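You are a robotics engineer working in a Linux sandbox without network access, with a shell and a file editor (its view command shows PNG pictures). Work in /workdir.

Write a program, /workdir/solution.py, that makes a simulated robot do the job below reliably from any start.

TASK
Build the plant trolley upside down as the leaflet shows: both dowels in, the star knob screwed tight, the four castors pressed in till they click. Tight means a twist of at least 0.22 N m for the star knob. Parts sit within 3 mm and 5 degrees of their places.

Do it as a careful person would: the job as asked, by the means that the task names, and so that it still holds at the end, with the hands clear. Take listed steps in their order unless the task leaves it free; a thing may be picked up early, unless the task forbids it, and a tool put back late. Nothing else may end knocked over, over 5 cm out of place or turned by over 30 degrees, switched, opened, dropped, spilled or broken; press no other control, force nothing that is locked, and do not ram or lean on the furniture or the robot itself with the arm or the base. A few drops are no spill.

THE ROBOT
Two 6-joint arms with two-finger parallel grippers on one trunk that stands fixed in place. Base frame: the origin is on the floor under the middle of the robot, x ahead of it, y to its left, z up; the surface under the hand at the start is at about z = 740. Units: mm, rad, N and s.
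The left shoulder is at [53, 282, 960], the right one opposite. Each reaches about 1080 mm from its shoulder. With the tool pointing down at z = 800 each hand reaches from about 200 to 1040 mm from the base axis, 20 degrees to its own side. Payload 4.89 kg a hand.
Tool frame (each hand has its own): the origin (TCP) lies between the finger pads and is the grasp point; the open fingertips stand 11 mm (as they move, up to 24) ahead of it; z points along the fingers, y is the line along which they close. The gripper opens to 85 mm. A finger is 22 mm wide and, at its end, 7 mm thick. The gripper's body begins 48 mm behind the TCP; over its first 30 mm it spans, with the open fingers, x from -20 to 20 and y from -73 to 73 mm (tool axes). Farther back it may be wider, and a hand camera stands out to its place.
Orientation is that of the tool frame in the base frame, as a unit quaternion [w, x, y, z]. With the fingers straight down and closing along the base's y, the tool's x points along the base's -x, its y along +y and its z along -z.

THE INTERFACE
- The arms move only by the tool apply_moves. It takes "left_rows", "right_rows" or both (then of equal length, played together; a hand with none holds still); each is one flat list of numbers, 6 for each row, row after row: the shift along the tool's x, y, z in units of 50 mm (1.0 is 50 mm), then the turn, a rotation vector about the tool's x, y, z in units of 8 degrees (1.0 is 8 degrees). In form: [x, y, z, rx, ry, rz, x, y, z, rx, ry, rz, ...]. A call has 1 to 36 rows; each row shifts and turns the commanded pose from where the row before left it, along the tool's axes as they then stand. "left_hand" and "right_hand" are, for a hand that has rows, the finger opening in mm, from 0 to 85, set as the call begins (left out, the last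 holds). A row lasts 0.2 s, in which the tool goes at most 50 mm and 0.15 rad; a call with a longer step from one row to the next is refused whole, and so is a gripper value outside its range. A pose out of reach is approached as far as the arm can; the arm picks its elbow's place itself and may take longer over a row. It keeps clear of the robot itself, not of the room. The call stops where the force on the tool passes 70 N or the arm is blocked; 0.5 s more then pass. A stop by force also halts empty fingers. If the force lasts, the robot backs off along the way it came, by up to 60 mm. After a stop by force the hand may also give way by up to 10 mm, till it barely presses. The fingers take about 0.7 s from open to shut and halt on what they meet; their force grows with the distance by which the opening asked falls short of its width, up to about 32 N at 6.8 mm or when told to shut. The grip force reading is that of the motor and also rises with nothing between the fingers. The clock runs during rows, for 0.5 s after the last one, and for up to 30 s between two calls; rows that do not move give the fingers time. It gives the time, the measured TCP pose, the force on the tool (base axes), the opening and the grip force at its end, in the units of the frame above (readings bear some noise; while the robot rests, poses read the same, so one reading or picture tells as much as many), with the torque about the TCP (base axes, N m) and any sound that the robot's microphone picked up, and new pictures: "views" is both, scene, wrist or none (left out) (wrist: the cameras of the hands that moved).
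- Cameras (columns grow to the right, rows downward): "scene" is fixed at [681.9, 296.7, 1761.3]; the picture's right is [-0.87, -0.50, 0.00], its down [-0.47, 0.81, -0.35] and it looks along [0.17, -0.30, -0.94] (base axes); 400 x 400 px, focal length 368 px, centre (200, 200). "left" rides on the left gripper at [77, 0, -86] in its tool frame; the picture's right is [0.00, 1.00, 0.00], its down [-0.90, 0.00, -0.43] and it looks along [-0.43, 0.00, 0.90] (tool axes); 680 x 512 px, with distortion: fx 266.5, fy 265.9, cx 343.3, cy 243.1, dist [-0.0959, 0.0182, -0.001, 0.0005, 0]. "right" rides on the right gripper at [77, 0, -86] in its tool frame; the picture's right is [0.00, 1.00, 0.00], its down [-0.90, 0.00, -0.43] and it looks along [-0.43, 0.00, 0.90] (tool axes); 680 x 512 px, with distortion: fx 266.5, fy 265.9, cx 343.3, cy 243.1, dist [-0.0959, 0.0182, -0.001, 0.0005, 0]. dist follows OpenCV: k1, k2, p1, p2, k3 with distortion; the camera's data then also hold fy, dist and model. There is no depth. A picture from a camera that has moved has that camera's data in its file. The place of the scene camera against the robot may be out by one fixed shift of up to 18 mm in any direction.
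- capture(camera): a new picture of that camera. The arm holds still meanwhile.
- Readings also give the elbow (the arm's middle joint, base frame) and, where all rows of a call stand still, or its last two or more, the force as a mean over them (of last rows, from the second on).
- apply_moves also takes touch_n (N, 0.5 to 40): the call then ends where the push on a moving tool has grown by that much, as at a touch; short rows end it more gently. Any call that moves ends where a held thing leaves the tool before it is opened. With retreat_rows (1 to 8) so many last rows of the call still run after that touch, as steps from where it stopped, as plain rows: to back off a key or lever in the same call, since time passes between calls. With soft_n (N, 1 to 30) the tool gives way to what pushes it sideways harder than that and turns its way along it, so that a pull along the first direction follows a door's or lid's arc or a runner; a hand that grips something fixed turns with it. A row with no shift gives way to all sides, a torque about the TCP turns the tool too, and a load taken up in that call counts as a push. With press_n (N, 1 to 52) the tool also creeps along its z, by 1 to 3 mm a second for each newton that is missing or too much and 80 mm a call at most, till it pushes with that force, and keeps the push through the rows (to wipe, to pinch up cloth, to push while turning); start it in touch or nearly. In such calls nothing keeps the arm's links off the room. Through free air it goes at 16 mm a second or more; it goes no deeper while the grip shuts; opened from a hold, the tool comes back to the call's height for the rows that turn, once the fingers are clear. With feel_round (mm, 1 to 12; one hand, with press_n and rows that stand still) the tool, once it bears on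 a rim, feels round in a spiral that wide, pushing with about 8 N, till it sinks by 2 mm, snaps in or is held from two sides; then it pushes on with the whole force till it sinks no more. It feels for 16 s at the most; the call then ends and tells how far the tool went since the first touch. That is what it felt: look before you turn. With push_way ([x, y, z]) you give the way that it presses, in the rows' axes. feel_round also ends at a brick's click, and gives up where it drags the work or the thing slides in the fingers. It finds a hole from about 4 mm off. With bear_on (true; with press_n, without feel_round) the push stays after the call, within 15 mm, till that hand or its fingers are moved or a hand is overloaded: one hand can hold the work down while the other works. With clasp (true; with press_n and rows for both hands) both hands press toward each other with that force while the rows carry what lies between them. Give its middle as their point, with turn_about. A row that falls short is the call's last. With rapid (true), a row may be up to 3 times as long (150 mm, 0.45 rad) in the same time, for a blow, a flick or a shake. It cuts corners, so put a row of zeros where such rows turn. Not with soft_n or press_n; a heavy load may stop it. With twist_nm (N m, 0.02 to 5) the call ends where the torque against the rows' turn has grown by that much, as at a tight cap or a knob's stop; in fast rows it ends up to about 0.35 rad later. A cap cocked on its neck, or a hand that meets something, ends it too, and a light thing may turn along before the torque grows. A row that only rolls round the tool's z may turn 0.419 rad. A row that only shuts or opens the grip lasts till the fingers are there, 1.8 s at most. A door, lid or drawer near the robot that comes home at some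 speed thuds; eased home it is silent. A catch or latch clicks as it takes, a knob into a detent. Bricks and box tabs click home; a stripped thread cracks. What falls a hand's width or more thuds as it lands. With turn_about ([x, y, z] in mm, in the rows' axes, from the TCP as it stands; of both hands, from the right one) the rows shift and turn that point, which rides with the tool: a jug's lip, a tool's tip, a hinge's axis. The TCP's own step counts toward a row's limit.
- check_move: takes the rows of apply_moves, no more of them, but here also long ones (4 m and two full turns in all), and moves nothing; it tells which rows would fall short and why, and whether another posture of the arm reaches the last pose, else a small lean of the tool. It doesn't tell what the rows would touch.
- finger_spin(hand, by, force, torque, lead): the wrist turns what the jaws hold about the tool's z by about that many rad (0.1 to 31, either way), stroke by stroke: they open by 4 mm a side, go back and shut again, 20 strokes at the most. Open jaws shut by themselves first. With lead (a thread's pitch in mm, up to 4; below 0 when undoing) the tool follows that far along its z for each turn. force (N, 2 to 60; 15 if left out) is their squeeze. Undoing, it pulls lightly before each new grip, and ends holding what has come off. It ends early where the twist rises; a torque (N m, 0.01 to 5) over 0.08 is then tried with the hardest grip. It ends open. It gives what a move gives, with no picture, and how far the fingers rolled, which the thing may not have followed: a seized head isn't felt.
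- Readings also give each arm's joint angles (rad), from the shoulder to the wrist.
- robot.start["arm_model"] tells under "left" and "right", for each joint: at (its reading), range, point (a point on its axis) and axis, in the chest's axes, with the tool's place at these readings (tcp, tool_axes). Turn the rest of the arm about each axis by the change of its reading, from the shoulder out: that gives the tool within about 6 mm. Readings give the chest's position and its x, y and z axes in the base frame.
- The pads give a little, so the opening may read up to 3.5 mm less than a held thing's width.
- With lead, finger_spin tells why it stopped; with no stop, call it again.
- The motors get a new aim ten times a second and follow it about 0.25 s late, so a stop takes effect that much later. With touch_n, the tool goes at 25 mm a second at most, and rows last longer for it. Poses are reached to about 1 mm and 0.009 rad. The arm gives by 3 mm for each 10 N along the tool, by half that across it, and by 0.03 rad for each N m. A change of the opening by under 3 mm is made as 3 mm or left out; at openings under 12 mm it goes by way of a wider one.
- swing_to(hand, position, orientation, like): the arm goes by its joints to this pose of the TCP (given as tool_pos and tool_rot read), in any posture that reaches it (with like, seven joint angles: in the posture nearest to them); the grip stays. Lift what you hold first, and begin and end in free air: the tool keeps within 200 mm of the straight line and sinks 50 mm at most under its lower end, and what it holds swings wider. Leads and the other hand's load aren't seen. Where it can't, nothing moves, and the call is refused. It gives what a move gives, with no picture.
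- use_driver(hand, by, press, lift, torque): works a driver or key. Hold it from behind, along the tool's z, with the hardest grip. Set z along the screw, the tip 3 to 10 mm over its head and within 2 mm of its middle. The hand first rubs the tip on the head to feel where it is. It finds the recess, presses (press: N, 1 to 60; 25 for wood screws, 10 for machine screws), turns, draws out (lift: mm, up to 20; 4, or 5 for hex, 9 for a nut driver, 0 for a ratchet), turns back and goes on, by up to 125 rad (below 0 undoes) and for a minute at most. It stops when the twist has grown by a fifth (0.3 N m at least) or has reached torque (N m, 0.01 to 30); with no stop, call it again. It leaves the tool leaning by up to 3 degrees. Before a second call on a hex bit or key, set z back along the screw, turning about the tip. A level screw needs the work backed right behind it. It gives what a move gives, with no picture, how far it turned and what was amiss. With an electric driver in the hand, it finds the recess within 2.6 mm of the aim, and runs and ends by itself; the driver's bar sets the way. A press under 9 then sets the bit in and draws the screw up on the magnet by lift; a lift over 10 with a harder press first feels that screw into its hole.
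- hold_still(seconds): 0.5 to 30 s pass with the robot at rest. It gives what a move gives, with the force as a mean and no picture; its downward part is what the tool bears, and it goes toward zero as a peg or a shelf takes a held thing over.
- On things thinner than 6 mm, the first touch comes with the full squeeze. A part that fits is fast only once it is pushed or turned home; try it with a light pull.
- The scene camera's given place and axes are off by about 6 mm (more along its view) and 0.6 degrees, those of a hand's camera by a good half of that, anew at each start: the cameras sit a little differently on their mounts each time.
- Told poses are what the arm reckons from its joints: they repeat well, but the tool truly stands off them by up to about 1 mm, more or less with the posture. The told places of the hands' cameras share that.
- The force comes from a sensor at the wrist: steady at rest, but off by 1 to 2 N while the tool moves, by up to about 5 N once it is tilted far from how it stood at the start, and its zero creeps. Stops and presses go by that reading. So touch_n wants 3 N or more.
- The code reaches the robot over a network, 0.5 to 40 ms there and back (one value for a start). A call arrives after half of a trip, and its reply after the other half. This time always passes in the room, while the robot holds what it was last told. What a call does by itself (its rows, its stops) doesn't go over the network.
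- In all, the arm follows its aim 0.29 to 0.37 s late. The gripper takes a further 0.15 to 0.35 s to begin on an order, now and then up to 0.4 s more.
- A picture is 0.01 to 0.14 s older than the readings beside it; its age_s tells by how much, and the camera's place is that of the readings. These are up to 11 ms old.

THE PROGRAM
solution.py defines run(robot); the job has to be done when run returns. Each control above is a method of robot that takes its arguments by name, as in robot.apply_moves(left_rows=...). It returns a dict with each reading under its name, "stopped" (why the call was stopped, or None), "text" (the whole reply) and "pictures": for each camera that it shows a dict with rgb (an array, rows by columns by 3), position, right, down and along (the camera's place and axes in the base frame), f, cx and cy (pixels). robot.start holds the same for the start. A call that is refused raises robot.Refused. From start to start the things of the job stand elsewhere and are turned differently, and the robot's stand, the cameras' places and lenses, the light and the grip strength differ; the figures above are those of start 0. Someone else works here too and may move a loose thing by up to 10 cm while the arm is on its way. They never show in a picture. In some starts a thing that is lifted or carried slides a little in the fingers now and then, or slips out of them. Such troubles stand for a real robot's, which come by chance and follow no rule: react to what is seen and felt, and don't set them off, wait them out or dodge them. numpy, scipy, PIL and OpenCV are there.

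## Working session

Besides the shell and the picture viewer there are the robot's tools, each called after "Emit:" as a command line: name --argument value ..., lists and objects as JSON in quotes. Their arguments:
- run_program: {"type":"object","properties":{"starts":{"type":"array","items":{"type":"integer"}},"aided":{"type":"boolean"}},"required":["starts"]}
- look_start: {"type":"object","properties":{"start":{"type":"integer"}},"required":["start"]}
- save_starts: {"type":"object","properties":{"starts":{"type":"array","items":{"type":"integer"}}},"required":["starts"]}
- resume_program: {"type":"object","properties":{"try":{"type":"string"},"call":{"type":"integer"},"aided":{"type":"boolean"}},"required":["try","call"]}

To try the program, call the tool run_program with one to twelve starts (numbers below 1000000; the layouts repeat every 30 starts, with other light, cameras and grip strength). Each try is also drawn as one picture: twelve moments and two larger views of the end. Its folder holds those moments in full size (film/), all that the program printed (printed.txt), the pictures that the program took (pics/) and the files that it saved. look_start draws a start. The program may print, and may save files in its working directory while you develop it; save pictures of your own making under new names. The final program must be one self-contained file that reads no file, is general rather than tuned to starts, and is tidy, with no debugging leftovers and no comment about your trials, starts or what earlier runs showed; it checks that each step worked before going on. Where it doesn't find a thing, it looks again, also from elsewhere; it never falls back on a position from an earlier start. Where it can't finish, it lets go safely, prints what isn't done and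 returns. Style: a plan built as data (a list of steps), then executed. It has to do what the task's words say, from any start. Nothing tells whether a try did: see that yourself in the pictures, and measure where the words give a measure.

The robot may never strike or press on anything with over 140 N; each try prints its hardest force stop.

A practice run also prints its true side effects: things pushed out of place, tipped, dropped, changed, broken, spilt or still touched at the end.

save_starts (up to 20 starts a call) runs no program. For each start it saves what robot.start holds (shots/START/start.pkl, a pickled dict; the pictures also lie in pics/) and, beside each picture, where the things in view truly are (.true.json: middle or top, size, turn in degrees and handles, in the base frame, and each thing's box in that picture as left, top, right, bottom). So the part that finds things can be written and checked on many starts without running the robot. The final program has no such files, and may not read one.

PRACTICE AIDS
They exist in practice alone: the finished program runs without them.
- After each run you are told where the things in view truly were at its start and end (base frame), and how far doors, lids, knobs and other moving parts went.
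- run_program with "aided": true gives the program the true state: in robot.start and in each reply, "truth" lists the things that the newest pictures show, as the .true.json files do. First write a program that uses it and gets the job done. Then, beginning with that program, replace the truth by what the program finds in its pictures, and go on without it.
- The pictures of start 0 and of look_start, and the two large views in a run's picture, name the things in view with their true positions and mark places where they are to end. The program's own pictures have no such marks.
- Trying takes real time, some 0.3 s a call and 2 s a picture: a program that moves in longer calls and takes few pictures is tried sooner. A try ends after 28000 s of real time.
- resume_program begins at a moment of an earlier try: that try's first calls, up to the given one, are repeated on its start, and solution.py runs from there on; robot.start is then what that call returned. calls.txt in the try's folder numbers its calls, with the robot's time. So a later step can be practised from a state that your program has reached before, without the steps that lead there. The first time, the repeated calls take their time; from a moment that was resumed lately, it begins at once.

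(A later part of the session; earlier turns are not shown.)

```bash
cd /workdir; cat dev/motion.py dev/aided.py; cat kin.py
```

```text
import cv2
import numpy as np
from scipy.ndimage import map_coordinates
from scipy.optimize import least_squares
from scipy.spatial.transform import Rotation

UP = np.array([0.0, 0.0, 1.0])


class Trouble(Exception):
    """A step did not work out; the message says what was seen or felt."""


# ---------------------------------------------------------------- geometry

def rotation(vector):
    return cv2.Rodrigues(np.asarray(vector, float))[0]


def rotation_vector(matrix):
    return Rotation.from_matrix(matrix).as_rotvec()


def spin(degrees):
    return rotation(UP * np.radians(degrees))


def heading(degrees):
    return spin(degrees)[:, 0]


def wrap(degrees, period=360.0):
    return (degrees + period / 2) % period - period / 2


def attitude(azimuth, lean):
    """Tool pointing down, leaning toward the azimuth, jaws level, camera on top."""
    return spin(azimuth) @ rotation([0, -np.radians(lean), 0]) @ np.diag([1.0, -1.0, -1.0])


# -------------------------------------------------------------------- arms

class Arm:
    """One arm: its kinematics, its last readings and the pose that it was last told."""

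    def __init__(self, robot, side):
        self.robot, self.side = robot, side
        model = robot.start["arm_model"][side]
        self.movable = [i for i, (low, high) in enumerate(model["range"]) if high > low]
        self.model = {key: np.array(model[key], float)[self.movable] for key in ("at", "range", "point", "axis")}
        self.model_tool = np.array(model["tcp"]), np.array(model["tool_axes"]).T
        self.chest = np.array(robot.start["chest position"]), np.array(robot.start["chest axes"]).T
        self.shoulder = self.chest[0] + self.chest[1] @ self.model["point"][0]
        self.heard = ""
        self.read(robot.start)
        self.aim = self.p, self.R
        self.home = self.p

    def read(self, reply):
        def value(name):
            return np.array(reply[f"{self.side}_{name}"], float)
        self.p = value("tool_pos")
        self.R = Rotation.from_quat(np.roll(value("tool_rot"), -1)).as_matrix()
        self.q = value("joint angles")[self.movable]
        self.force, self.torque = value("contact_force"), value("ft_torque")
        self.gap = float(value("finger_gap"))
        self.stopped = reply["stopped"]
        self.heard += reply.get("heard") or ""

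    def forward(self, q):
        """Tool position, tool axes and Jacobian at these joint angles."""
        t, R = self.chest
        axes, points = [], []
        for axis, point, angle in zip(self.model["axis"], self.model["point"], q - self.model["at"]):
            axes.append(R @ axis)
            points.append(R @ point + t)
            step = rotation(axis * angle / np.linalg.norm(axis))
            t, R = t + R @ (point - step @ point), R @ step
        p = R @ self.model_tool[0] + t
        return p, R @ self.model_tool[1], np.vstack([np.cross(axes, p - points).T, 300 * np.transpose(axes)])

    def solve(self, p, R, seed):
        q = np.array(seed)
        for _ in range(40):
            at, axes, jacobian = self.forward(q)
            error = np.r_[p - at, 300 * rotation_vector(R @ axes.T)]
            if np.linalg.norm(error) < 0.1:
                return q
            step = np.linalg.solve(jacobian.T @ jacobian + 10 * np.eye(6), jacobian.T @ error)
            q += step * min(1, 0.4 / np.abs(step).max())
            q[2] = max(q[2], 0.05)
        return None

    def posture(self, p, R):
        """Joint angles for a pose, elbow up and within the joints' ranges, or None."""
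        q = self.solve(p, R, np.r_[self.model["at"][:5], np.pi])
        if q is None:
            return None
        q[5] = wrap(q[5], 2 * np.pi)
        low, high = self.model["range"].T
        return q if np.all((q > low + 0.02) & (q < high - 0.02)) else None

    def ease(self, p, R):
        """How comfortably a pose is reached: 0 not at all, 1 far from every limit."""
        q = self.posture(p, R)
        return 0.0 if q is None else min(1.0, q[2], 0.3 + 5 * (self.model["range"][5, 1] - abs(q[5])))

    def within_reach(self, p, R):
        """The point itself or, if that is too far, the nearest one toward the shoulder."""
        inward = (self.shoulder - p) * [1, 1, 0]
        for back in range(0, 250, 10):
            point = p + back * inward / np.linalg.norm(inward)
            if self.ease(point, R) > 0.25:
                return point
        raise Trouble(f"the {self.side} arm cannot reach {np.round(p)}")

    def rows_to(self, p, R, step):
        """Rows for a straight move from the aim to this pose, which becomes the aim."""
        p0, R0 = self.aim
        swing = rotation_vector(R0.T @ R)
        count = max(1, int(np.ceil(max(np.linalg.norm(p - p0) / step, np.linalg.norm(swing) / 0.14))))
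        self.aim = p, R
        return [np.r_[(R0 @ rotation(swing * i / count)).T @ (p - p0) / 50, np.degrees(swing) / 8] / count
                for i in range(count)]

    def play(self, rows, jaws=None, **options):
        if jaws is not None:
            options[f"{self.side}_hand"] = float(jaws)
        for first in range(0, len(rows), 36):
            options[f"{self.side}_rows"] = np.ravel(rows[first:first + 36]).tolist()
            self.read(self.robot.apply_moves(**options))
            if self.stopped:
                self.aim = self.p, self.R
                return

    def line(self, p, R=None, step=40, wait=0, rest=2, jaws=None, **options):
        """Straight move, with still rows before (wait) and after (rest)."""
        rows = self.rows_to(np.array(p, float), self.aim[1] if R is None else R, step)
        self.play([np.zeros(6)] * wait + rows + [np.zeros(6)] * rest, jaws, **options)

    def set_jaws(self, gap):
        self.play([np.zeros(6)] * 3, gap)

    def trim(self):
        """In free air: take out what the measured pose stands off the aim."""
        p, R = self.aim
        if np.linalg.norm(self.p - p) > 0.8 or np.linalg.norm(rotation_vector(self.R.T @ R)) > 0.01:
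            self.aim = self.p, self.R
            self.line(p, R)

    def travel(self, p, R, high, jaws=None):
        """Through free air by the joints; a long roll of the wrist is done up at the height high."""
        goal = self.posture(p, R)
        if goal is None:
            raise Trouble(f"the {self.side} arm cannot reach {np.round(p)}")
        start = self.solve(*self.aim, self.q)
        postures = [self.q if start is None else start, goal]
        if abs(goal[5] - postures[0][5]) > 2:
            postures[1:1] = [self.drawn_in(q, high) for q in postures]
        rows = []
        for a, b in zip(postures, postures[1:]):
            count = int(np.abs(b - a) @ [20, 18, 10, 6, 6, 7.5]) + 1
            for i in range(1, count + 1):
                rows += self.rows_to(*self.forward(a + (b - a) * i / count)[:2], 45)
        self.play(rows + self.rows_to(p, R, 45) + [np.zeros(6)], jaws)
        if self.stopped:
            raise Trouble(f"the {self.side} arm met something on its way: {self.stopped}")

    def drawn_in(self, q, high):
        """The posture with the same attitude, raised and drawn toward the shoulder."""
        p, R, _ = self.forward(q)
        out = (p - self.shoulder) * [1, 1, 0]
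        p = p - out * max(0, 1 - 790 / np.linalg.norm(out))
        raised = self.solve(np.r_[p[:2], max(p[2], high)], R, q)
        return q if raised is None else raised

import pickle
np.set_printoptions(precision=1,suppress=True,linewidth=200)
class Run:
    def __init__(s,robot):
        s.r=robot;s.L=Arm(robot,'left');s.R=Arm(robot,'right');s.log=[];s.T={}
    def say(s,a,tag):
        print(f"{a.side[0]} {tag} p{a.p} e{a.p-a.aim[0]} er{np.degrees(rotation_vector(a.R@a.aim[1].T))} F{a.force} Tz {a.torque[2]} gap {a.gap} q {a.q[2]:.2f} {a.q[5]:.2f}",a.stopped or '',a.heard);a.heard=''
    def shot(s,a,name):
        o=s.r.capture(camera=a.side);t=o.get('truth');pic=o['pictures'][a.side]
        s.log.append(dict(name=name,hand=a.side,pic=pic,p=a.p,R=a.R,gap=a.gap,truth=t))
        return t['things'] if isinstance(t,dict) else t
    def find(s,t,name,near,lim=130):
        c=[x for x in t if x['name']==name]
        c.sort(key=lambda x:np.linalg.norm(np.array(x['centre'])-near))
        if not c or np.linalg.norm(np.array(c[0]['centre'])-near)>lim: print('  not in truth',name);return None
        d=np.array(c[0]['centre'])-near
        print('  ',name,c[0]['centre'],c[0]['yaw'],c[0]['tilt'],'off',d,'<<<<<<<<' if np.linalg.norm(d)>2.5 or c[0]['tilt']>2 else '')
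        return c[0]
    def transfer(s,a,name,c0,yaw0,az0,lean,off,opening,c1,az1,depth,push,back,side=0):
        """off: TCP from the true centre in the az frame"""
        c0=np.array(c0,float);R=attitude(az0,lean);off=np.array([off[0],0,off[1]])
        g=c0+spin(az0)@off
        a.travel(a.within_reach(g+55*UP,R),R,1020,jaws=85)
        for k in range(3):
            x=s.find(s.shot(a,'pre '+name),name,c0)
            if x is None or np.linalg.norm(x['centre']-c0)<2.5:break
            c0=np.array(x['centre']);g=c0+spin(az0)@off;a.travel(a.within_reach(g+55*UP,R),R,1020)
        a.line(g+25*UP,jaws=opening,wait=2);a.line(g,step=12);a.trim();a.set_jaws(0);s.say(a,'shut')
        s.shot(a,'shut '+name);rel=a.R.T@(c0-a.p)
        a.line(g+25*UP,step=12,rest=0);a.line(a.within_reach(g+85*UP,R));s.say(a,'lifted')
        s.find(s.shot(a,'held '+name),name,a.p+a.R@rel)
        c1=np.array(c1() if callable(c1) else c1,float);R=attitude(az1,lean);seat=c1-R@rel
        a.travel(a.within_reach(seat+(depth+25)*UP+spin(az1)@[-back,side,0],R),R,1020)
        x=s.find(s.shot(a,'look '+name),name,a.p+a.R@rel)
        if a.gap<5: raise Trouble('lost '+name)
        if x is not None and np.linalg.norm(x['centre']-a.p-a.R@rel)>2: rel=a.R.T@(x['centre']-a.p);seat=c1-R@rel
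        a.line(seat+(depth+25)*UP,rest=0);a.line(seat+(depth+4)*UP,step=15);a.trim();s.say(a,'hover')
        s.find(s.shot(a,'hover '+name),name,a.p+a.R@rel)
        a.line(seat+(depth-5)*UP,step=4);s.say(a,'enter')
        if depth>5 and a.p[2]-a.aim[0][2]>2.5:
            print('BLOCKED')
            a.line(a.aim[0]+3*UP)
            a.play([np.zeros(6)]*5,press_n=8,feel_round=4,push_way=(a.R.T@-UP).tolist());s.say(a,'feel');a.aim=a.p-5*UP,a.R
            seat[:2]=a.p[:2]
        if push:
            a.line(seat-3*UP,step=4);s.say(a,'seat')
            a.line(seat-push/1.6*UP,step=4);s.say(a,'push')
            a.line(np.r_[a.aim[0][:2],a.p[2]-1],step=8);s.say(a,'unload')
            a.set_jaws(opening);a.line(a.within_reach(a.aim[0]+60*UP,R),jaws=opening)
            a.set_jaws(85)
            s.find(s.shot(a,'after '+name),name,c1)
        return seat,rel
def run(robot):
    s=Run(robot);L,R=s.L,s.R
    try:
        for p,az,lean in(([850,100,950],-35,30),([900,130,880],-80,35),([830,330,900],-30,25),([850,290,880],-75,30)):
            L.travel(np.array(p,float),attitude(az,lean),1020,jaws=85);s.shot(L,'survey')
        for c,h in(((840,230,768),-20),((900,230,768),100)):
            s.transfer(L,'locating dowel',c,0,-35,35,(-8,27),30,(965,h,773),-35,10,12,30)
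        def corner(lean,f,z): return np.array([f,0,z])[[0,2]]-(attitude(0,lean)@[-11,0,21.5])[[0,2]]
        s.transfer(L,'lower batten',(935,302,774),0,-9,50,corner(50,-40,-5.5),62,(965,40,779),-90,27,10,0,45)
        s.transfer(L,'upper batten',(935,388,774),0,-2,35,corner(35,-43,-5.5),58,(965,40,779),0,27,10,0,45)
        seat,rel=s.transfer(L,'star knob',(850,-130,766.5),0,-60,45,corner(45,-1,-8.5),56,(965,40,807),-25,1.5,0,40)
        c=np.array([965,40,807.])
        for k in range(3):
            B=attitude(-85,45);A=attitude(-25,45)
            for az in np.linspace(-25,-85,9)[1:]:
                rows=(rows if az!=-32.5 else [])+L.rows_to(c-attitude(az,45)@rel-(4 if k==0 else 0)*UP,attitude(az,45),40)
            L.play([np.zeros(6)]*5+rows+[np.zeros(6)]*2,0,twist_nm=.45);s.say(L,'stroke')
            if k==0:
                L.line(L.aim[0]+8*UP,step=4);s.say(L,'pull');L.line(L.aim[0]-4*UP,step=4)
            rows=[]
            for az in np.linspace(-85,-25,9)[1:]:rows+=L.rows_to(c-attitude(az,45)@rel,attitude(az,45),40)
            L.play([np.zeros(6)]*5+rows,54)
        L.line(L.aim[0]+70*UP);L.set_jaws(85);s.find(s.shot(L,'after knob'),'star knob',c)
        L.travel(np.array([800,-100,950.]),attitude(-50,35),1020);s.shot(L,'survey castors')
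        def hole(a,name,d):
            def f():
                x=s.T[name];u=heading(x['yaw']);return np.array(x['centre'])+u*np.sign(u@d)*100+27*UP
            return f
        def upd(t):
            for x in t:
                if 'batten' in x['name']:s.T[x['name']]=x
        for e in s.log: upd(e['truth']['things'] if isinstance(e['truth'],dict) else e['truth'])
        h=hole(L,'upper batten',[1,0,0])
        s.transfer(L,'stem castor',(845,-224.5,790),0,-90,57,(-13.5,16),48,lambda:h()+9.5*heading(-26),-26,15,27,65)
        L.travel(np.array([700,350,1000.]),attitude(-35,35),1020)
        for p,az,lean in(([800,-280,930],35,30),([830,-60,930],35,35),([900,-90,880],80,40)):
            R.travel(np.array(p,float),attitude(az,lean),1020,jaws=85);upd(s.shot(R,'survey right'))
        for c0,name,d,az in(((845,-309.5,790),'lower batten',[0,1,0],37),((925,-309.5,790),'lower batten',[0,-1,0],45),((925,-224.5,790),'upper batten',[-1,0,0],45)):
            h=hole(R,name,d)
            s.transfer(R,'stem castor',c0,0,90,55,(-4.7,10.7),48,lambda:h()-9.5*heading(az),az,15,27,65)
        R.travel(np.array([850,-50,950.]),attitude(40,35),1020);s.shot(R,'final')
    except Trouble as e: print('TROUBLE',e)
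    finally:
        pickle.dump(s.log,open('log.pkl','wb'))
import numpy as np,pickle
from scipy.spatial.transform import Rotation as Rot
from scipy.optimize import least_squares
d=pickle.load(open('shots/0/start.pkl','rb'))
AM=d['arm_model'];CH=np.array([0,0,960.])
def fk(h,q,pts=False):
    m=AM[h];R=np.eye(3);t=np.zeros(3);P=[]
    for i in range(7):
        a=np.array(m['axis'][i]);p=np.array(m['point'][i])
        P.append(R@p+t+CH)
        if not a.any():continue
        Ri=Rot.from_rotvec(a/np.linalg.norm(a)*(q[i]-m['at'][i])).as_matrix()
        t=t+R@(p-Ri@p);R=R@Ri
    r=(R@np.array(m['tcp'])+t+CH,R@np.array(m['tool_axes']).T)
    return r+(P,) if pts else r
def ik(h,p,R,q0=None):
    q0=np.array(AM[h]['at'] if q0 is None else q0);idx=[0,1,3,4,5,6]
    lo=np.array(AM[h]['range'])[idx,0];hi=np.array(AM[h]['range'])[idx,1]
    def f(x):
        q=q0.copy();q[idx]=x;a,B=fk(h,q)
        return np.r_[a-p,1000*Rot.from_matrix(B@R.T).as_rotvec()]
    s=least_squares(f,np.clip(q0[idx],lo+1e-4,hi-1e-4),bounds=(lo,hi),max_nfev=60)
    q=q0.copy();q[idx]=s.x
    return q,np.linalg.norm(s.fun)
DOWN=np.diag([-1.,1,-1])
def ori(az,tilt,roll=0):
    return Rot.from_euler('ZY',[az,-tilt],degrees=True).as_matrix()@DOWN@Rot.from_euler('z',roll,degrees=True).as_matrix()
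if __name__=='__main__':
    T={'dowel1':(840,230,778),'dowel2':(900,230,778),'lowbat':(935,302,776),'upbat':(935,388,776),'knob':(850,-130,770),'c1':(845,-224,803),'c2':(925,-224,803),'c3':(845,-309,803),'c4':(925,-309,803),
     'hL':(965,100,785),'hR':(965,-20,785),'ctr':(965,40,800),'kL':(965,140,825),'kR':(965,-60,825),'kN':(865,40,825),'kF':(1065,40,825)}
    for n,p in T.items():
        s=f'{n:7s}'
        for h in ['left','right']:
            sh=np.array([60,420 if h=='left' else -420]);v=np.array(p[:2])-sh;az0=np.degrees(np.arctan2(v[1],v[0]))
            for az in [az0,0]:
              for t in range(0,91,3):
                q,e=ik(h,np.array(p,float),ori(az,t))
                if e<0.5 and q[3]>0.35:break
              s+=f' | {h[0]} az {az:5.0f} tilt {t:3d} q3 {q[3]:.2f}'
        print(s)
```

View /workdir/start0/pics/000_scene.png

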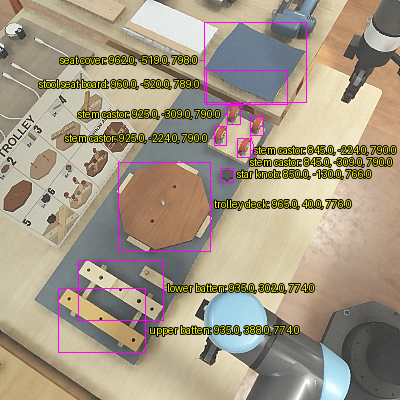

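```bash
cd /workdir; ls runs/018_start5 runs/018_start5/film | head -40; cat runs/018_start5/printed.txt | cut -c1-200 | head -60; cat shots/0/*scene.true.json 2>/dev/null | head -c 3500; ls shots/0 shots/0/pics
```

```text
runs/018_start5:
calls.txt
film
film.png
log.pkl
pics
printed.txt
solution.py

runs/018_start5/film:
00_0s.png
01_32s.png
02_53s.png
03_80s.png
04_105s.png
05_131s.png
06_172s.png
07_208s.png
08_260s.png
09_327s.png
10_386s.png
11_468s.png
   locating dowel [840.0, 230.0, 768.0] -90.0 0 off [0. 0. 0.] 
l shut p[833.2 234.7 794.9] e[-0.2  0.1 -0.1] er[-0.1  0.1 -0.3] F[-0.9 -0.2 -0.1] Tz 0.03 gap 10.0 q 1.61 2.58  
l lifted p[833.3 234.7 880.2] e[-0.1  0.1  0.2] er[-0.1  0.1 -0.3] F[-1.8 -1.3 -1.4] Tz 0.13 gap 10.0 q 1.59 2.58  
   locating dowel [840.0, 230.0, 853.0] -90.0 0 off [-0.1  0.  -0.3] 
   locating dowel [940.0, -3.0, 808.0] -90.0 0 off [ 0.1 -0.  -0.1] 
l hover p[957.8 -15.6 814.2] e[-0.3 -0.2  0.3] er[-0.1  0.1 -0.3] F[-1.5 -0.2 -0.3] Tz 0.05 gap 10.0 q 0.70 2.85  
   locating dowel [965.0, -20.0, 787.0] -90.0 0 off [ 0.4  0.3 -0.3] 
l enter p[957.8 -15.4 804.9] e[-0.3 -0.   0. ] er[-0.1  0.1 -0.3] F[-1.2 -0.5 -0.3] Tz 0.08 gap 10.0 q 0.70 2.85  
l seat p[958.  -15.6 799.8] e[-0.1 -0.2  2.9] er[-0.2 -0.1 -0.2] F[-1.8 -0.4  4. ] Tz 0.09 gap 10.0 q 0.70 2.85  
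l push p[958.1 -15.6 799.7] e[-0.  -0.2  7.3] er[-0.2 -0.3 -0.2] F[-2.8  0.1  9.8] Tz 0.08 gap 10.0 q 0.70 2.85  
l unload p[958.3 -15.6 799.9] e[ 0.2 -0.2  1.2] er[-0.1 -0.  -0.3] F[-1.  -0.8  2. ] Tz 0.1 gap 10.0 q 0.70 2.85  
   locating dowel [965.0, -20.0, 773.0] -90.0 0 off [0. 0. 0.] 
   locating dowel [900.0, 230.0, 768.0] -90.0 0 off [0. 0. 0.] 
l shut p[893.4 234.6 794.9] e[-0.   0.  -0.1] er[-0.1  0.2 -0.2] F[-1.6 -1.   0.2] Tz 0.12 gap 10.0 q 1.39 2.58  
l lifted p[893.2 234.7 880. ] e[-0.2  0.1  0. ] er[-0.1  0.2 -0.2] F[-0.5 -0.3 -1.7] Tz -0.01 gap 10.0 q 1.37 2.58  
   locating dowel [900.0, 230.0, 853.0] -90.0 0 off [ 0.2 -0.1 -0.1] 
   locating dowel [940.0, 117.0, 808.0] -90.0 0 off [-0.1  0.1 -0. ] 
l hover p[958.3 104.1 814. ] e[ 0.  -0.5  0.1] er[-0.1 -0.  -0.2] F[-0.2 -0.7 -0.3] Tz 0.04 gap 10.0 q 0.97 2.73  
   locating dowel [965.0, 100.0, 787.0] -90.0 0 off [-0.   0.5 -0.1] 
l enter p[958.2 104.2 804.9] e[-0.1 -0.4  0. ] er[-0.1 -0.  -0.2] F[-1.8 -0.1 -0.4] Tz 0.1 gap 10.0 q 0.97 2.73  
l seat p[958.3 104.3 799.8] e[ 0.  -0.3  2.9] er[-0.2 -0.3 -0.2] F[-2.1 -0.3  4.5] Tz 0.07 gap 10.0 q 0.97 2.73  
l push p[958.3 104.3 799.7] e[ 0.  -0.3  7.3] er[-0.3 -0.5 -0.2] F[-3.5 -0.1 10.2] Tz 0.08 gap 10.0 q 0.97 2.73  
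l unload p[958.4 104.3 799.8] e[ 0.1 -0.3  1.1] er[-0.2 -0.2 -0.2] F[-1.3 -0.7  2.1] Tz 0.08 gap 10.0 q 0.97 2.73  
   locating dowel [965.0, 100.0, 773.0] -90.0 0 off [0. 0. 0.] 
   lower batten [935.0, 302.0, 774.0] 0.0 0 off [0. 0. 0.] 
l shut p[886.3 309.4 791.1] e[ 0.1 -0.3  0.4] er[-0.1  0.2  0.2] F[-1.1 -1.9  2.7] Tz 0.23 gap 40.0 q 1.58 2.99  
l lifted p[886.1 309.3 875.6] e[-0.1 -0.4 -0.1] er[0.1 0.1 0.2] F[-1.6 -0.8 -1.7] Tz 0.06 gap 40.0 q 1.60 2.99  
   lower batten [935.0, 302.0, 859.0] -8.0 1 off [0.2 0.1 0.4] 
   lower batten [963.0, 56.0, 832.0] -90.0 1 off [ 0.5 -0.4  1.3] 
l hover p[965.4  89.1 827.5] e[ 0.5 -0.2  0.5] er[ 0.1  0.1 -0.1] F[-0.5 -0.6 -2.7] Tz 0.04 gap 40.0 q 0.30 1.59  
   lower batten [965.0, 39.0, 811.0] -90.0 1 off [-0.4 -0.8  0.6] 
l enter p[965.   89.  818.6] e[ 0.1 -0.3  0.6] er[ 0.1  0.1 -0.1] F[-1.   0.5 -2.3] Tz 0.09 gap 40.0 q 0.30 1.59  
l seat p[965.3  88.9 796. ] e[ 0.4 -0.4  3. ] er[ 0.3  0.  -0. ] F[-1.6  0.   2.1] Tz 0.04 gap 40.0 q 0.30 1.59  
l push p[965.4  89.  795.9] e[ 0.5 -0.3  6.2] er[ 0.1  0.  -0. ] F[-1.7  0.   5.9] Tz 0.18 gap 40.0 q 0.30 1.59  
l unload p[965.1  89.1 796. ] e[ 0.2 -0.2  1.1] er[ 0.1  0.1 -0. ] F[-0.6  0.7 -1.3] Tz 0.04 gap 40.0 q 0.31 1.59  
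   lower batten [965.0, 39.0, 779.0] -90.0 0 off [ 0. -1.  0.] 
   upper batten [935.0, 388.0, 774.0] 0.0 0 off [0. 0. 0.] 
l shut p[888.9 390.3 792.7] e[0.2 0.7 0.3] er[-0.1 -0.  -0.2] F[-1.3 -1.2 -0.3] Tz 0.11 gap 40.0 q 1.51 2.98  
l lifted p[888.9 390.1 877.4] e[ 0.2  0.5 -0. ] er[-0.1 -0.  -0.3] F[-1.1 -0.7 -1.9] Tz 0.04 gap 40.0 q 1.50 2.98  
   upper batten [935.0, 389.0, 859.0] -2.0 0 off [0.  1.3 0.3] 
   upper batten [965.0, 86.0, 831.0] 0.0 1 off [-0.1  0.5 -0.2] 
l hover p[919.7  40.7 829.1] e[0.8 0.2 0.4] er[-0.1 -0.  -0. ] F[-1.1 -0.6 -1.6] Tz 0.04 gap 40.0 q 0.98 -2.88  
   upper batten [966.0, 41.0, 811.0] 0.0 1 off [0.1 0.8 0.6] 
l enter p[919.9  40.7 819.6] e[ 1.   0.2 -0.1] er[-0.1 -0.  -0. ] F[-1.3 -0.7 -1.1] Tz 0.05 gap 40.0 q 0.98 -2.88  
l seat p[919.7  40.6 797.4] e[0.8 0.1 2.7] er[-0.2 -0.2 -0.1] F[-2.1 -1.3  3.2] Tz 0.06 gap 40.0 q 0.99 -2.88  
l push p[919.7  40.7 797.3] e[0.8 0.2 5.8] er[-0.4 -0.2 -0.1] F[-3.2 -0.6  7.8] Tz 0.06 gap 40.0 q 0.99 -2.88  
l unload p[919.7  40.6 797.4] e[0.8 0.1 1.1] er[-0.1 -0.2 -0. ] F[-1.  -1.4  0.7] Tz 0.11 gap 40.0 q 0.99 -2.88  
   upper batten [966.0, 41.0, 779.0] 0.0 0 off [1. 1. 0.] 
   star knob [850.0, -130.0, 766.0] 0.0 0 off [ 0.   0.  -0.5] 
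l shut p[ 846.  -123.   781.4] e[ 0.2 -0.3  0.4] er[ 0.1 -0.2 -0. ] F[-1.3 -0.7 -0.8] Tz 0.12 gap 35.6 q 1.00 2.60  
l lifted p[ 846.3 -123.1  866.9] e[ 0.5 -0.4  0.9] er[ 0.1 -0.3  0.1] F[-0.9 -0.6 -3. ] Tz 0.05 gap 35.6 q 1.02 2.60  
   star knob [850.0, -130.0, 852.0] 0.0 0 off [-0.4  0.1 -0. ] 
   star knob [930.0, 57.0, 835.0] 35.0 0 off [ 0.2 -0.   0.4] 
l hover p[958.5  43.3 827.2] e[ 0.8 -0.2 -0.2] er[ 0.2  0.  -0.2] F[-1.8 -0.3 -1. ] Tz 0.1 gap 35.6 q 0.98 2.98  
   star knob [966.0, 40.0, 812.0] 35.0 0 off [ 0.2  0.2 -0.3] 
l enter p[958.4  43.3 821.8] e[ 0.7 -0.2  3.4] er[-0.1 -0.   0.1] F[-2.2 -0.5  3.3] Tz 0.09 gap 35.6 q 0.98 2.99  
l stroke p[965.   47.9 821.5] e[ 0.6 -0.1  3.6] er[-0.2  0.1  0.2] F[ 0.6 -1.1  5.4] Tz 0.1 gap 35.6 q 0.35 1.80  
l pull p[965.   47.1 823.9] e[ 0.6 -0.9 -2. ] er[ 0.1  0.1 -0.1] F[ -1.3  -0.1 -10.1] Tz 0.08 gap 35.6 q 0.35 1.80  
l stroke p[965.6  48.1 822.1] e[1.2 0.1 0.2] er[-0.2  0.1  0.2] F[-0.7 -0.4  0.5] Tz 0.05 gap 35.6 q 0.35 1.80  
l stroke p[965.4  47.5 822.2] e[ 1.  -0.5  0.3] er[-0.2 -0.   0.3] F[ 0.3  0.  -1.6] Tz 0.06 gap 35.6 q 0.36 1.81  
shots/0:
pics
start.pkl

shots/0/pics:
000_left.json
000_left.png
000_left.true.json
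000_right.json
000_right.png
000_right.true.json
000_scene.json
000_scene.png
000_scene.true.json
```

```bash
cd /workdir; grep -h -A4 -B1 BLOCKED runs/01[78]*/printed.txt | cut -c1-230 | head -24; echo; grep -h "snap" runs/018_start5/printed.txt | cut -c1-250; echo; grep -h -B1 "left the tool" runs/018_start[689]/printed.txt | cut -c1-330; tail -22 runs/013_start0/printed.txt | cut -c1-200; echo; cat runs/014_start0/printed.txt | cut -c1-200 | head -30
```

```text
l enter p[965.8  89.6 822. ] e[ 0.8 -0.3  3.6] er[-0.7 -0.2 -0.3] F[-1.8 -3.8  7.5] Tz 0.2 gap 40.0 q 0.30 1.58  
BLOCKED
l feel p[966.2  90.5 796.8] e[0. 0. 0.] er[0. 0. 0.] F[-0.7 -2.7  3.3] Tz 0.08 gap 40.0 q 0.28 1.59 stopped in row 5 (left hand): it sank and bears again, or is held from two sides; the commanded pose is now the measured one 
l seat p[966.2  90.5 798. ] e[0.  0.  4.6] er[0.2 0.  0.1] F[-0.7 -2.5  0.3] Tz 0.1 gap 40.0 q 0.28 1.59  
l push p[966.6  90.7 796.6] e[0.4 0.2 6.5] er[-0.1 -0.1  0. ] F[-1.4 -3.   5.1] Tz 0.12 gap 40.0 q 0.28 1.59  
l unload p[966.2  90.5 800.6] e[0. 0. 5.] er[ 0.1 -0.   0.1] F[-0.8 -1.4 -1.3] Tz 0.11 gap 40.0 q 0.28 1.59  
--
r enter p[856.   28.3 832.5] e[-0.3 -0.1  4.6] er[ 0.2 -0.6  0.2] F[0.9 0.3 8. ] Tz 0.09 gap 25.6 q 1.29 2.81  
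BLOCKED
r feel p[862.7  24.8 826.4] e[ 6.4 -3.6 -4.5] er[ 0.9 -1.3  1.1] F[4.8 3.  5.4] Tz 0.12 gap 22.8 q 1.27 2.80  
r seat p[861.2  23.5 824.2] e[-1.5 -1.3  9.3] er[ 0.2 -0.4  0. ] F[-0.6 -1.5 12.3] Tz 0.2 gap 22.8 q 1.28 2.80  
r push p[861.   22.6 818.7] e[-1.7 -2.2 17.7] er[ 0.4 -0.7  0.2] F[-2.9 -3.3 28.4] Tz 0.15 gap 23.2 q 1.28 2.80  
r unload p[861.8  23.5 819.8] e[-0.9 -1.3  2.1] er[-0.4  0.5  0.1] F[ 1.  -0.4  1.4] Tz 0.1 gap 22.8 q 1.27 2.80  
--
r enter p[856.   29.7 832. ] e[-0.3 -0.4  4.8] er[ 0.2 -0.6  0.2] F[-1.1 -0.7  7.5] Tz 0.03 gap 26.8 q 1.29 2.81  
BLOCKED
r feel p[857.1  29.2 818.5] e[0. 0. 0.] er[0. 0. 0.] F[-0.4  0.3  1.3] Tz -0.09 gap 26.8 q 1.28 2.82 stopped in row 5 (right hand): it sank and bears again, or is held from two sides; the commanded pose is now the measured one 
r seat p[857.1  29.2 818.5] e[0.  0.  4.3] er[-0.1 -0.1  0. ] F[-0.4  0.1  0.5] Tz -0.09 gap 26.8 q 1.28 2.82  
r push p[857.2  29.1 817. ] e[ 0.1 -0.1 16.7] er[ 0.6 -0.9  0.1] F[-0.9  0.1 20.7] Tz -0.03 gap 26.8 q 1.28 2.82  snap
r unload p[857.6  29.5 819.8] e[0.5 0.3 3.8] er[-0.2  0.3  0.1] F[ 0.  -0.5 -2.1] Tz -0.02 gap 26.8 q 1.28 2.82  
--
l enter p[965.6  88.9 821.9] e[ 0.1 -0.   3.9] er[-0.6 -0.2 -0.1] F[-4.3 -1.6  4.4] Tz 0.36 gap 40.0 q 0.31 1.59  
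BLOCKED
l feel p[966.9  90.5 802.8] e[0. 0. 0.] er[0. 0. 0.] F[-3.3 -1.8 -0.1] Tz 0.34 gap 40.0 q 0.12 1.52 stopped in row 5 (left hand): it sank and bears again, or is held from two sides; the commanded pose is now the measured one 

l push p[1063.4   41.6  821.7] e[-0.1 -0.2 16.3] er[-0.4 -1.2  0.1] F[-9.1  1.9 18.9] Tz 0.14 gap 22.8 q 0.27 3.00  snap
r push p[955.6 130.9 817. ] e[-0.2 -0.1 16.7] er[ 0.5 -1.1 -0. ] F[-2.9 -3.3 23.2] Tz 0.15 gap 26.4 q 0.52 2.98  snap
r push p[956.8 -71.2 816.5] e[-0.2 -0.3 17. ] er[ 0.8 -1.3  0.2] F[-0.9  0.3 26.9] Tz 0.12 gap 26.4 q 1.03 2.71  snap
r push p[856.9  29.2 816.8] e[ 0.3 -0.7 16.9] er[ 0.8 -1.2  0.3] F[-2.3 -2.6 27.9] Tz 0.08 gap 26.4 q 1.28 2.82  snap

   stem castor [844.0, -224.0, 874.0] -91.0 0 off [-0.8  0.4 -0.5] 
TROUBLE the left arm met something on its way: stopped in row 12 (left hand): the held thing left the tool; the commanded pose is now the measured one
--
   upper batten [935.0, 389.0, 858.0] -2.0 0 off [ 0.7  0.7 -0. ] 
TROUBLE the left arm met something on its way: stopped in row 6 (left hand): the held thing left the tool; the commanded pose is now the measured one
--
   lower batten [935.0, 303.0, 858.0] -9.0 0 off [ 0.   1.2 -0.4] 
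TROUBLE the left arm met something on its way: stopped in row 32 (left hand): the held thing left the tool; the commanded pose is now the measured one
   tz 0.34 az -56.4 [ 0.6  -0.2   0.18]
 511.8 l go p[960.7  47.2 820.5] e[ 0.1 -0.1  0.3] er[-0.3 -0.2  0.9] F[-1.9  0.5  5.8] T[ 0.45 -0.4   0.21] gap 35.7 gf 31.9 q[0.83 2.4 ]  
   tz 0.22 az -59.0 [ 0.55 -0.18  0.26]
 513.3 l go p[961.1  47.4 820.5] e[ 0.1 -0.1  0.3] er[-0.2 -0.2  0.9] F[-1.6  1.4  4.4] T[ 0.42 -0.43  0.29] gap 36.0 gf 32.3 q[0.8  2.33]  
   tz 0.30 az -62.0 [ 0.61 -0.17  0.21]
 514.8 l go p[961.4  47.5 820.5] e[ 0.  -0.2  0.3] er[-0.1 -0.2  1.1] F[ 6.9 -3.   4.7] T[0.17 0.17 0.92] gap 36.0 gf 31.6 q[0.77 2.27]  
   tz 0.88 az -64.7 [ 0.59 -0.23 -0.71]
 516.2 l go p[961.8  47.8 820.4] e[ 0.  -0.1  0.2] er[-0.2 -0.3  1.1] F[-3.5  2.1  4.1] T[ 0.45 -0.06  0.19] gap 36.0 gf 31.5 q[0.73 2.2 ]  
   tz 0.21 az -67.8 [ 0.29 -0.4   0.03]
 517.7 l go p[962.1  47.9 820.2] e[-0.1 -0.1  0. ] er[-0.2 -0.2  1.1] F[-4.1  2.7  2.5] T[ 0.28 -0.35  0.47] gap 36.3 gf 31.8 q[0.69 2.14]  
   tz 0.50 az -70.9 [ 0.63 -0.15 -0.03]
 519.2 l go p[962.5  48.1 820.1] e[-0.1 -0.  -0.1] er[-0.4 -0.1  1.5] F[-0.7  2.   3.3] T[0.56 0.41 0.34] gap 36.3 gf 32.0 q[0.65 2.08]  
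   tz 0.34 az -73.5 [ 0.08 -0.65 -0.41]
 520.6 l go p[963.   48.3 820. ] e[-0.   0.1 -0.2] er[-0.3  0.1  1.7] F[-3.6  2.5  5. ] T[0.34 0.18 0.39] gap 36.9 gf 31.8 q[0.59 2.01]  
   tz 0.42 az -76.5 [ 0.21 -0.37 -0.34]
 522.1 l go p[963.4  47.8 820. ] e[-0.1 -0.5 -0.2] er[-0.2  0.1  1.7] F[-4.3  3.3  3.5] T[0.53 0.29 0.39] gap 37.2 gf 31.6 q[0.53 1.94]  
   tz 0.42 az -79.5 [ 0.15 -0.57 -0.41]
 523.6 l go p[963.8  47.7 819.9] e[-0.1 -0.7 -0.3] er[-0.2  0.2  1.7] F[-0.4 -1.4  1.9] T[ 0.03 -0.43  1.04] gap 37.5 gf 31.3 q[0.45 1.87]  
   tz 1.04 az -82.5 [ 1.04  0.03 -0.43]
 524.6 l hold p[963.8  47.8 819.8] e[-0.1 -0.6 -0.4] er[-0.3  0.1  1.2] F[-2.4  0.5  3.9] T[ 0.4   0.24 -0.12] gap 37.5 gf 31.9 q[0.44 1.85]  
 526.5 l grip p[963.3  48.  819.3] e[-0.5  0.2 -0.5] er[ 0.3 -0.2 -1.5] F[ 0.2 -1.   1.9] T[ 0.35  0.05 -0.06] gap 54.0 gf 0.1 q[0.41 1.82]  
 527.6 l hold p[963.3  47.9 819.4] e[-0.5  0.1 -0.4] er[ 0.3 -0.2 -1.5] F[ 0.1 -0.8  2.3] T[ 0.38  0.05 -0.05] gap 54.0 gf 0.0 q[0.41 1.82]  

 529.1 l by p[962.4  48.  909.7] e[-0.8 -0.3  0.2] er[0. 0. 0.] F[-0.4 -0.3  2.6] T[ 0.35 -0.01 -0.04] gap 54.0 gf 0.0 q[0.33 1.82]  
 530.8 l go p[849.  200.  999.7] e[-1.   0.  -0.3] er[-0.2 -0.   0.3] F[-0.8 -0.7  1.3] T[ 0.27 -0.03  0.02] gap 54.0 gf 0.0 q[1.4  2.16]  
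like [-0.21  0.43  0.    1.94  2.97  1.03  2.5 ]
 534.7 r swing p[ 750.  -299.7  950.2] e[0.  0.3 0.2] er[-0.   0.  -0.3] F[0.6 1.3 1.1] T[-0.27  0.06 -0.07] gap 85.2 gf 0.0 q[1.94 2.5 ]  
 536.8 r go p[ 735.3 -309.5  830.1] e[0.3 0.5 0.1] er[-0.1  0.1  0. ] F[0.9 2.6 1.5] T[-0.28  0.13 -0.25] gap 85.2 gf 0.1 q[1.94 2.95]  
 538.1 r go p[ 760.  -310.5  900.2] e[ 0.  -0.5  0.2] er[0.3 0.  0.3] F[0.8 1.7 0.8] T[-0.25  0.07 -0.16] gap 85.2 gf 0.1 q[2.01 2.68]  
 540.8 r go p[ 845.2 -340.4  900.1] e[ 0.2 -0.4  0.1] er[0.  0.1 0. ] F[0.8 1.3 3.1] T[-0.55 -0.03  0.12] gap 48.3 gf 0.1 q[1.07 1.04]  
 542.3 r go p[ 844.8 -313.4  850.8] e[-0.2  0.3  0.1] er[0.  0.1 0. ] F[1.  1.5 3.3] T[-0.58 -0.04  0.15] gap 48.3 gf 0.1 q[1.13 1.09]  
 544.2 r go p[ 845.  -313.8  800.7] e[ 0.  -0.1 -0. ] er[0.  0.1 0. ] F[1.  1.3 3.4] T[-0.58 -0.02  0.14] gap 48.3 gf 0.0 q[1.15 1.09]  
 545.7 r grip p[ 845.  -313.8  800.8] e[0.  0.  0.1] er[0. 0. 0.] F[0.7 1.4 3.5] T[-0.56 -0.01  0.14] gap 26.4 gf 31.7 q[1.15 1.09]  
 547.2 r by p[ 844.8 -313.8  805.6] e[-0.2  0.  -0.2] er[0. 0. 0.] F[0.8 1.6 2.3] T[-0.53 -0.02  0.11] gap 26.4 gf 32.0 q[1.15 1.09]  
 548.7 r by p[ 844.9 -313.7  810.4] e[ 0.1  0.1 -0.2] er[0. 0. 0.] F[0.9 1.2 2.3] T[-0.53 -0.01  0.12] gap 26.4 gf 31.7 q[1.14 1.09]  
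 550.2 r by p[ 845.  -313.7  815.2] e[ 0.1  0.  -0.2] er[0. 0. 0.] F[1.1 1.2 2. ] T[-0.47  0.    0.16] gap 26.4 gf 32.5 q[1.14 1.09]  
 552.1 r by p[ 845.  -313.6  895.5] e[0.  0.1 0.3] er[0. 0. 0.] F[0.9 1.7 2.2] T[-0.53 -0.01  0.11] gap 26.4 gf 31.9 q[1.1  1.09]  
 554.2 r go p[ 799.6 -100.2  949.4] e[-0.4 -0.2 -0.6] er[0.  0.1 0. ] F[1.  1.3 2.6] T[-0.54 -0.03  0.15] gap 26.4 gf 31.8 q[1.3  1.54]  
 556.3 l go p[693.1 -13.2 935.2] e[13.1 16.8  5.2] er[ 4.1  1.4 -2.2] F[ 0.3 -1.4  1.9] T[0.32 0.2  0.08] gap 54.0 gf 0.1 q[1.81 3.06]  {'left hand out of reach, approached as far as the arm can': 'ro
```

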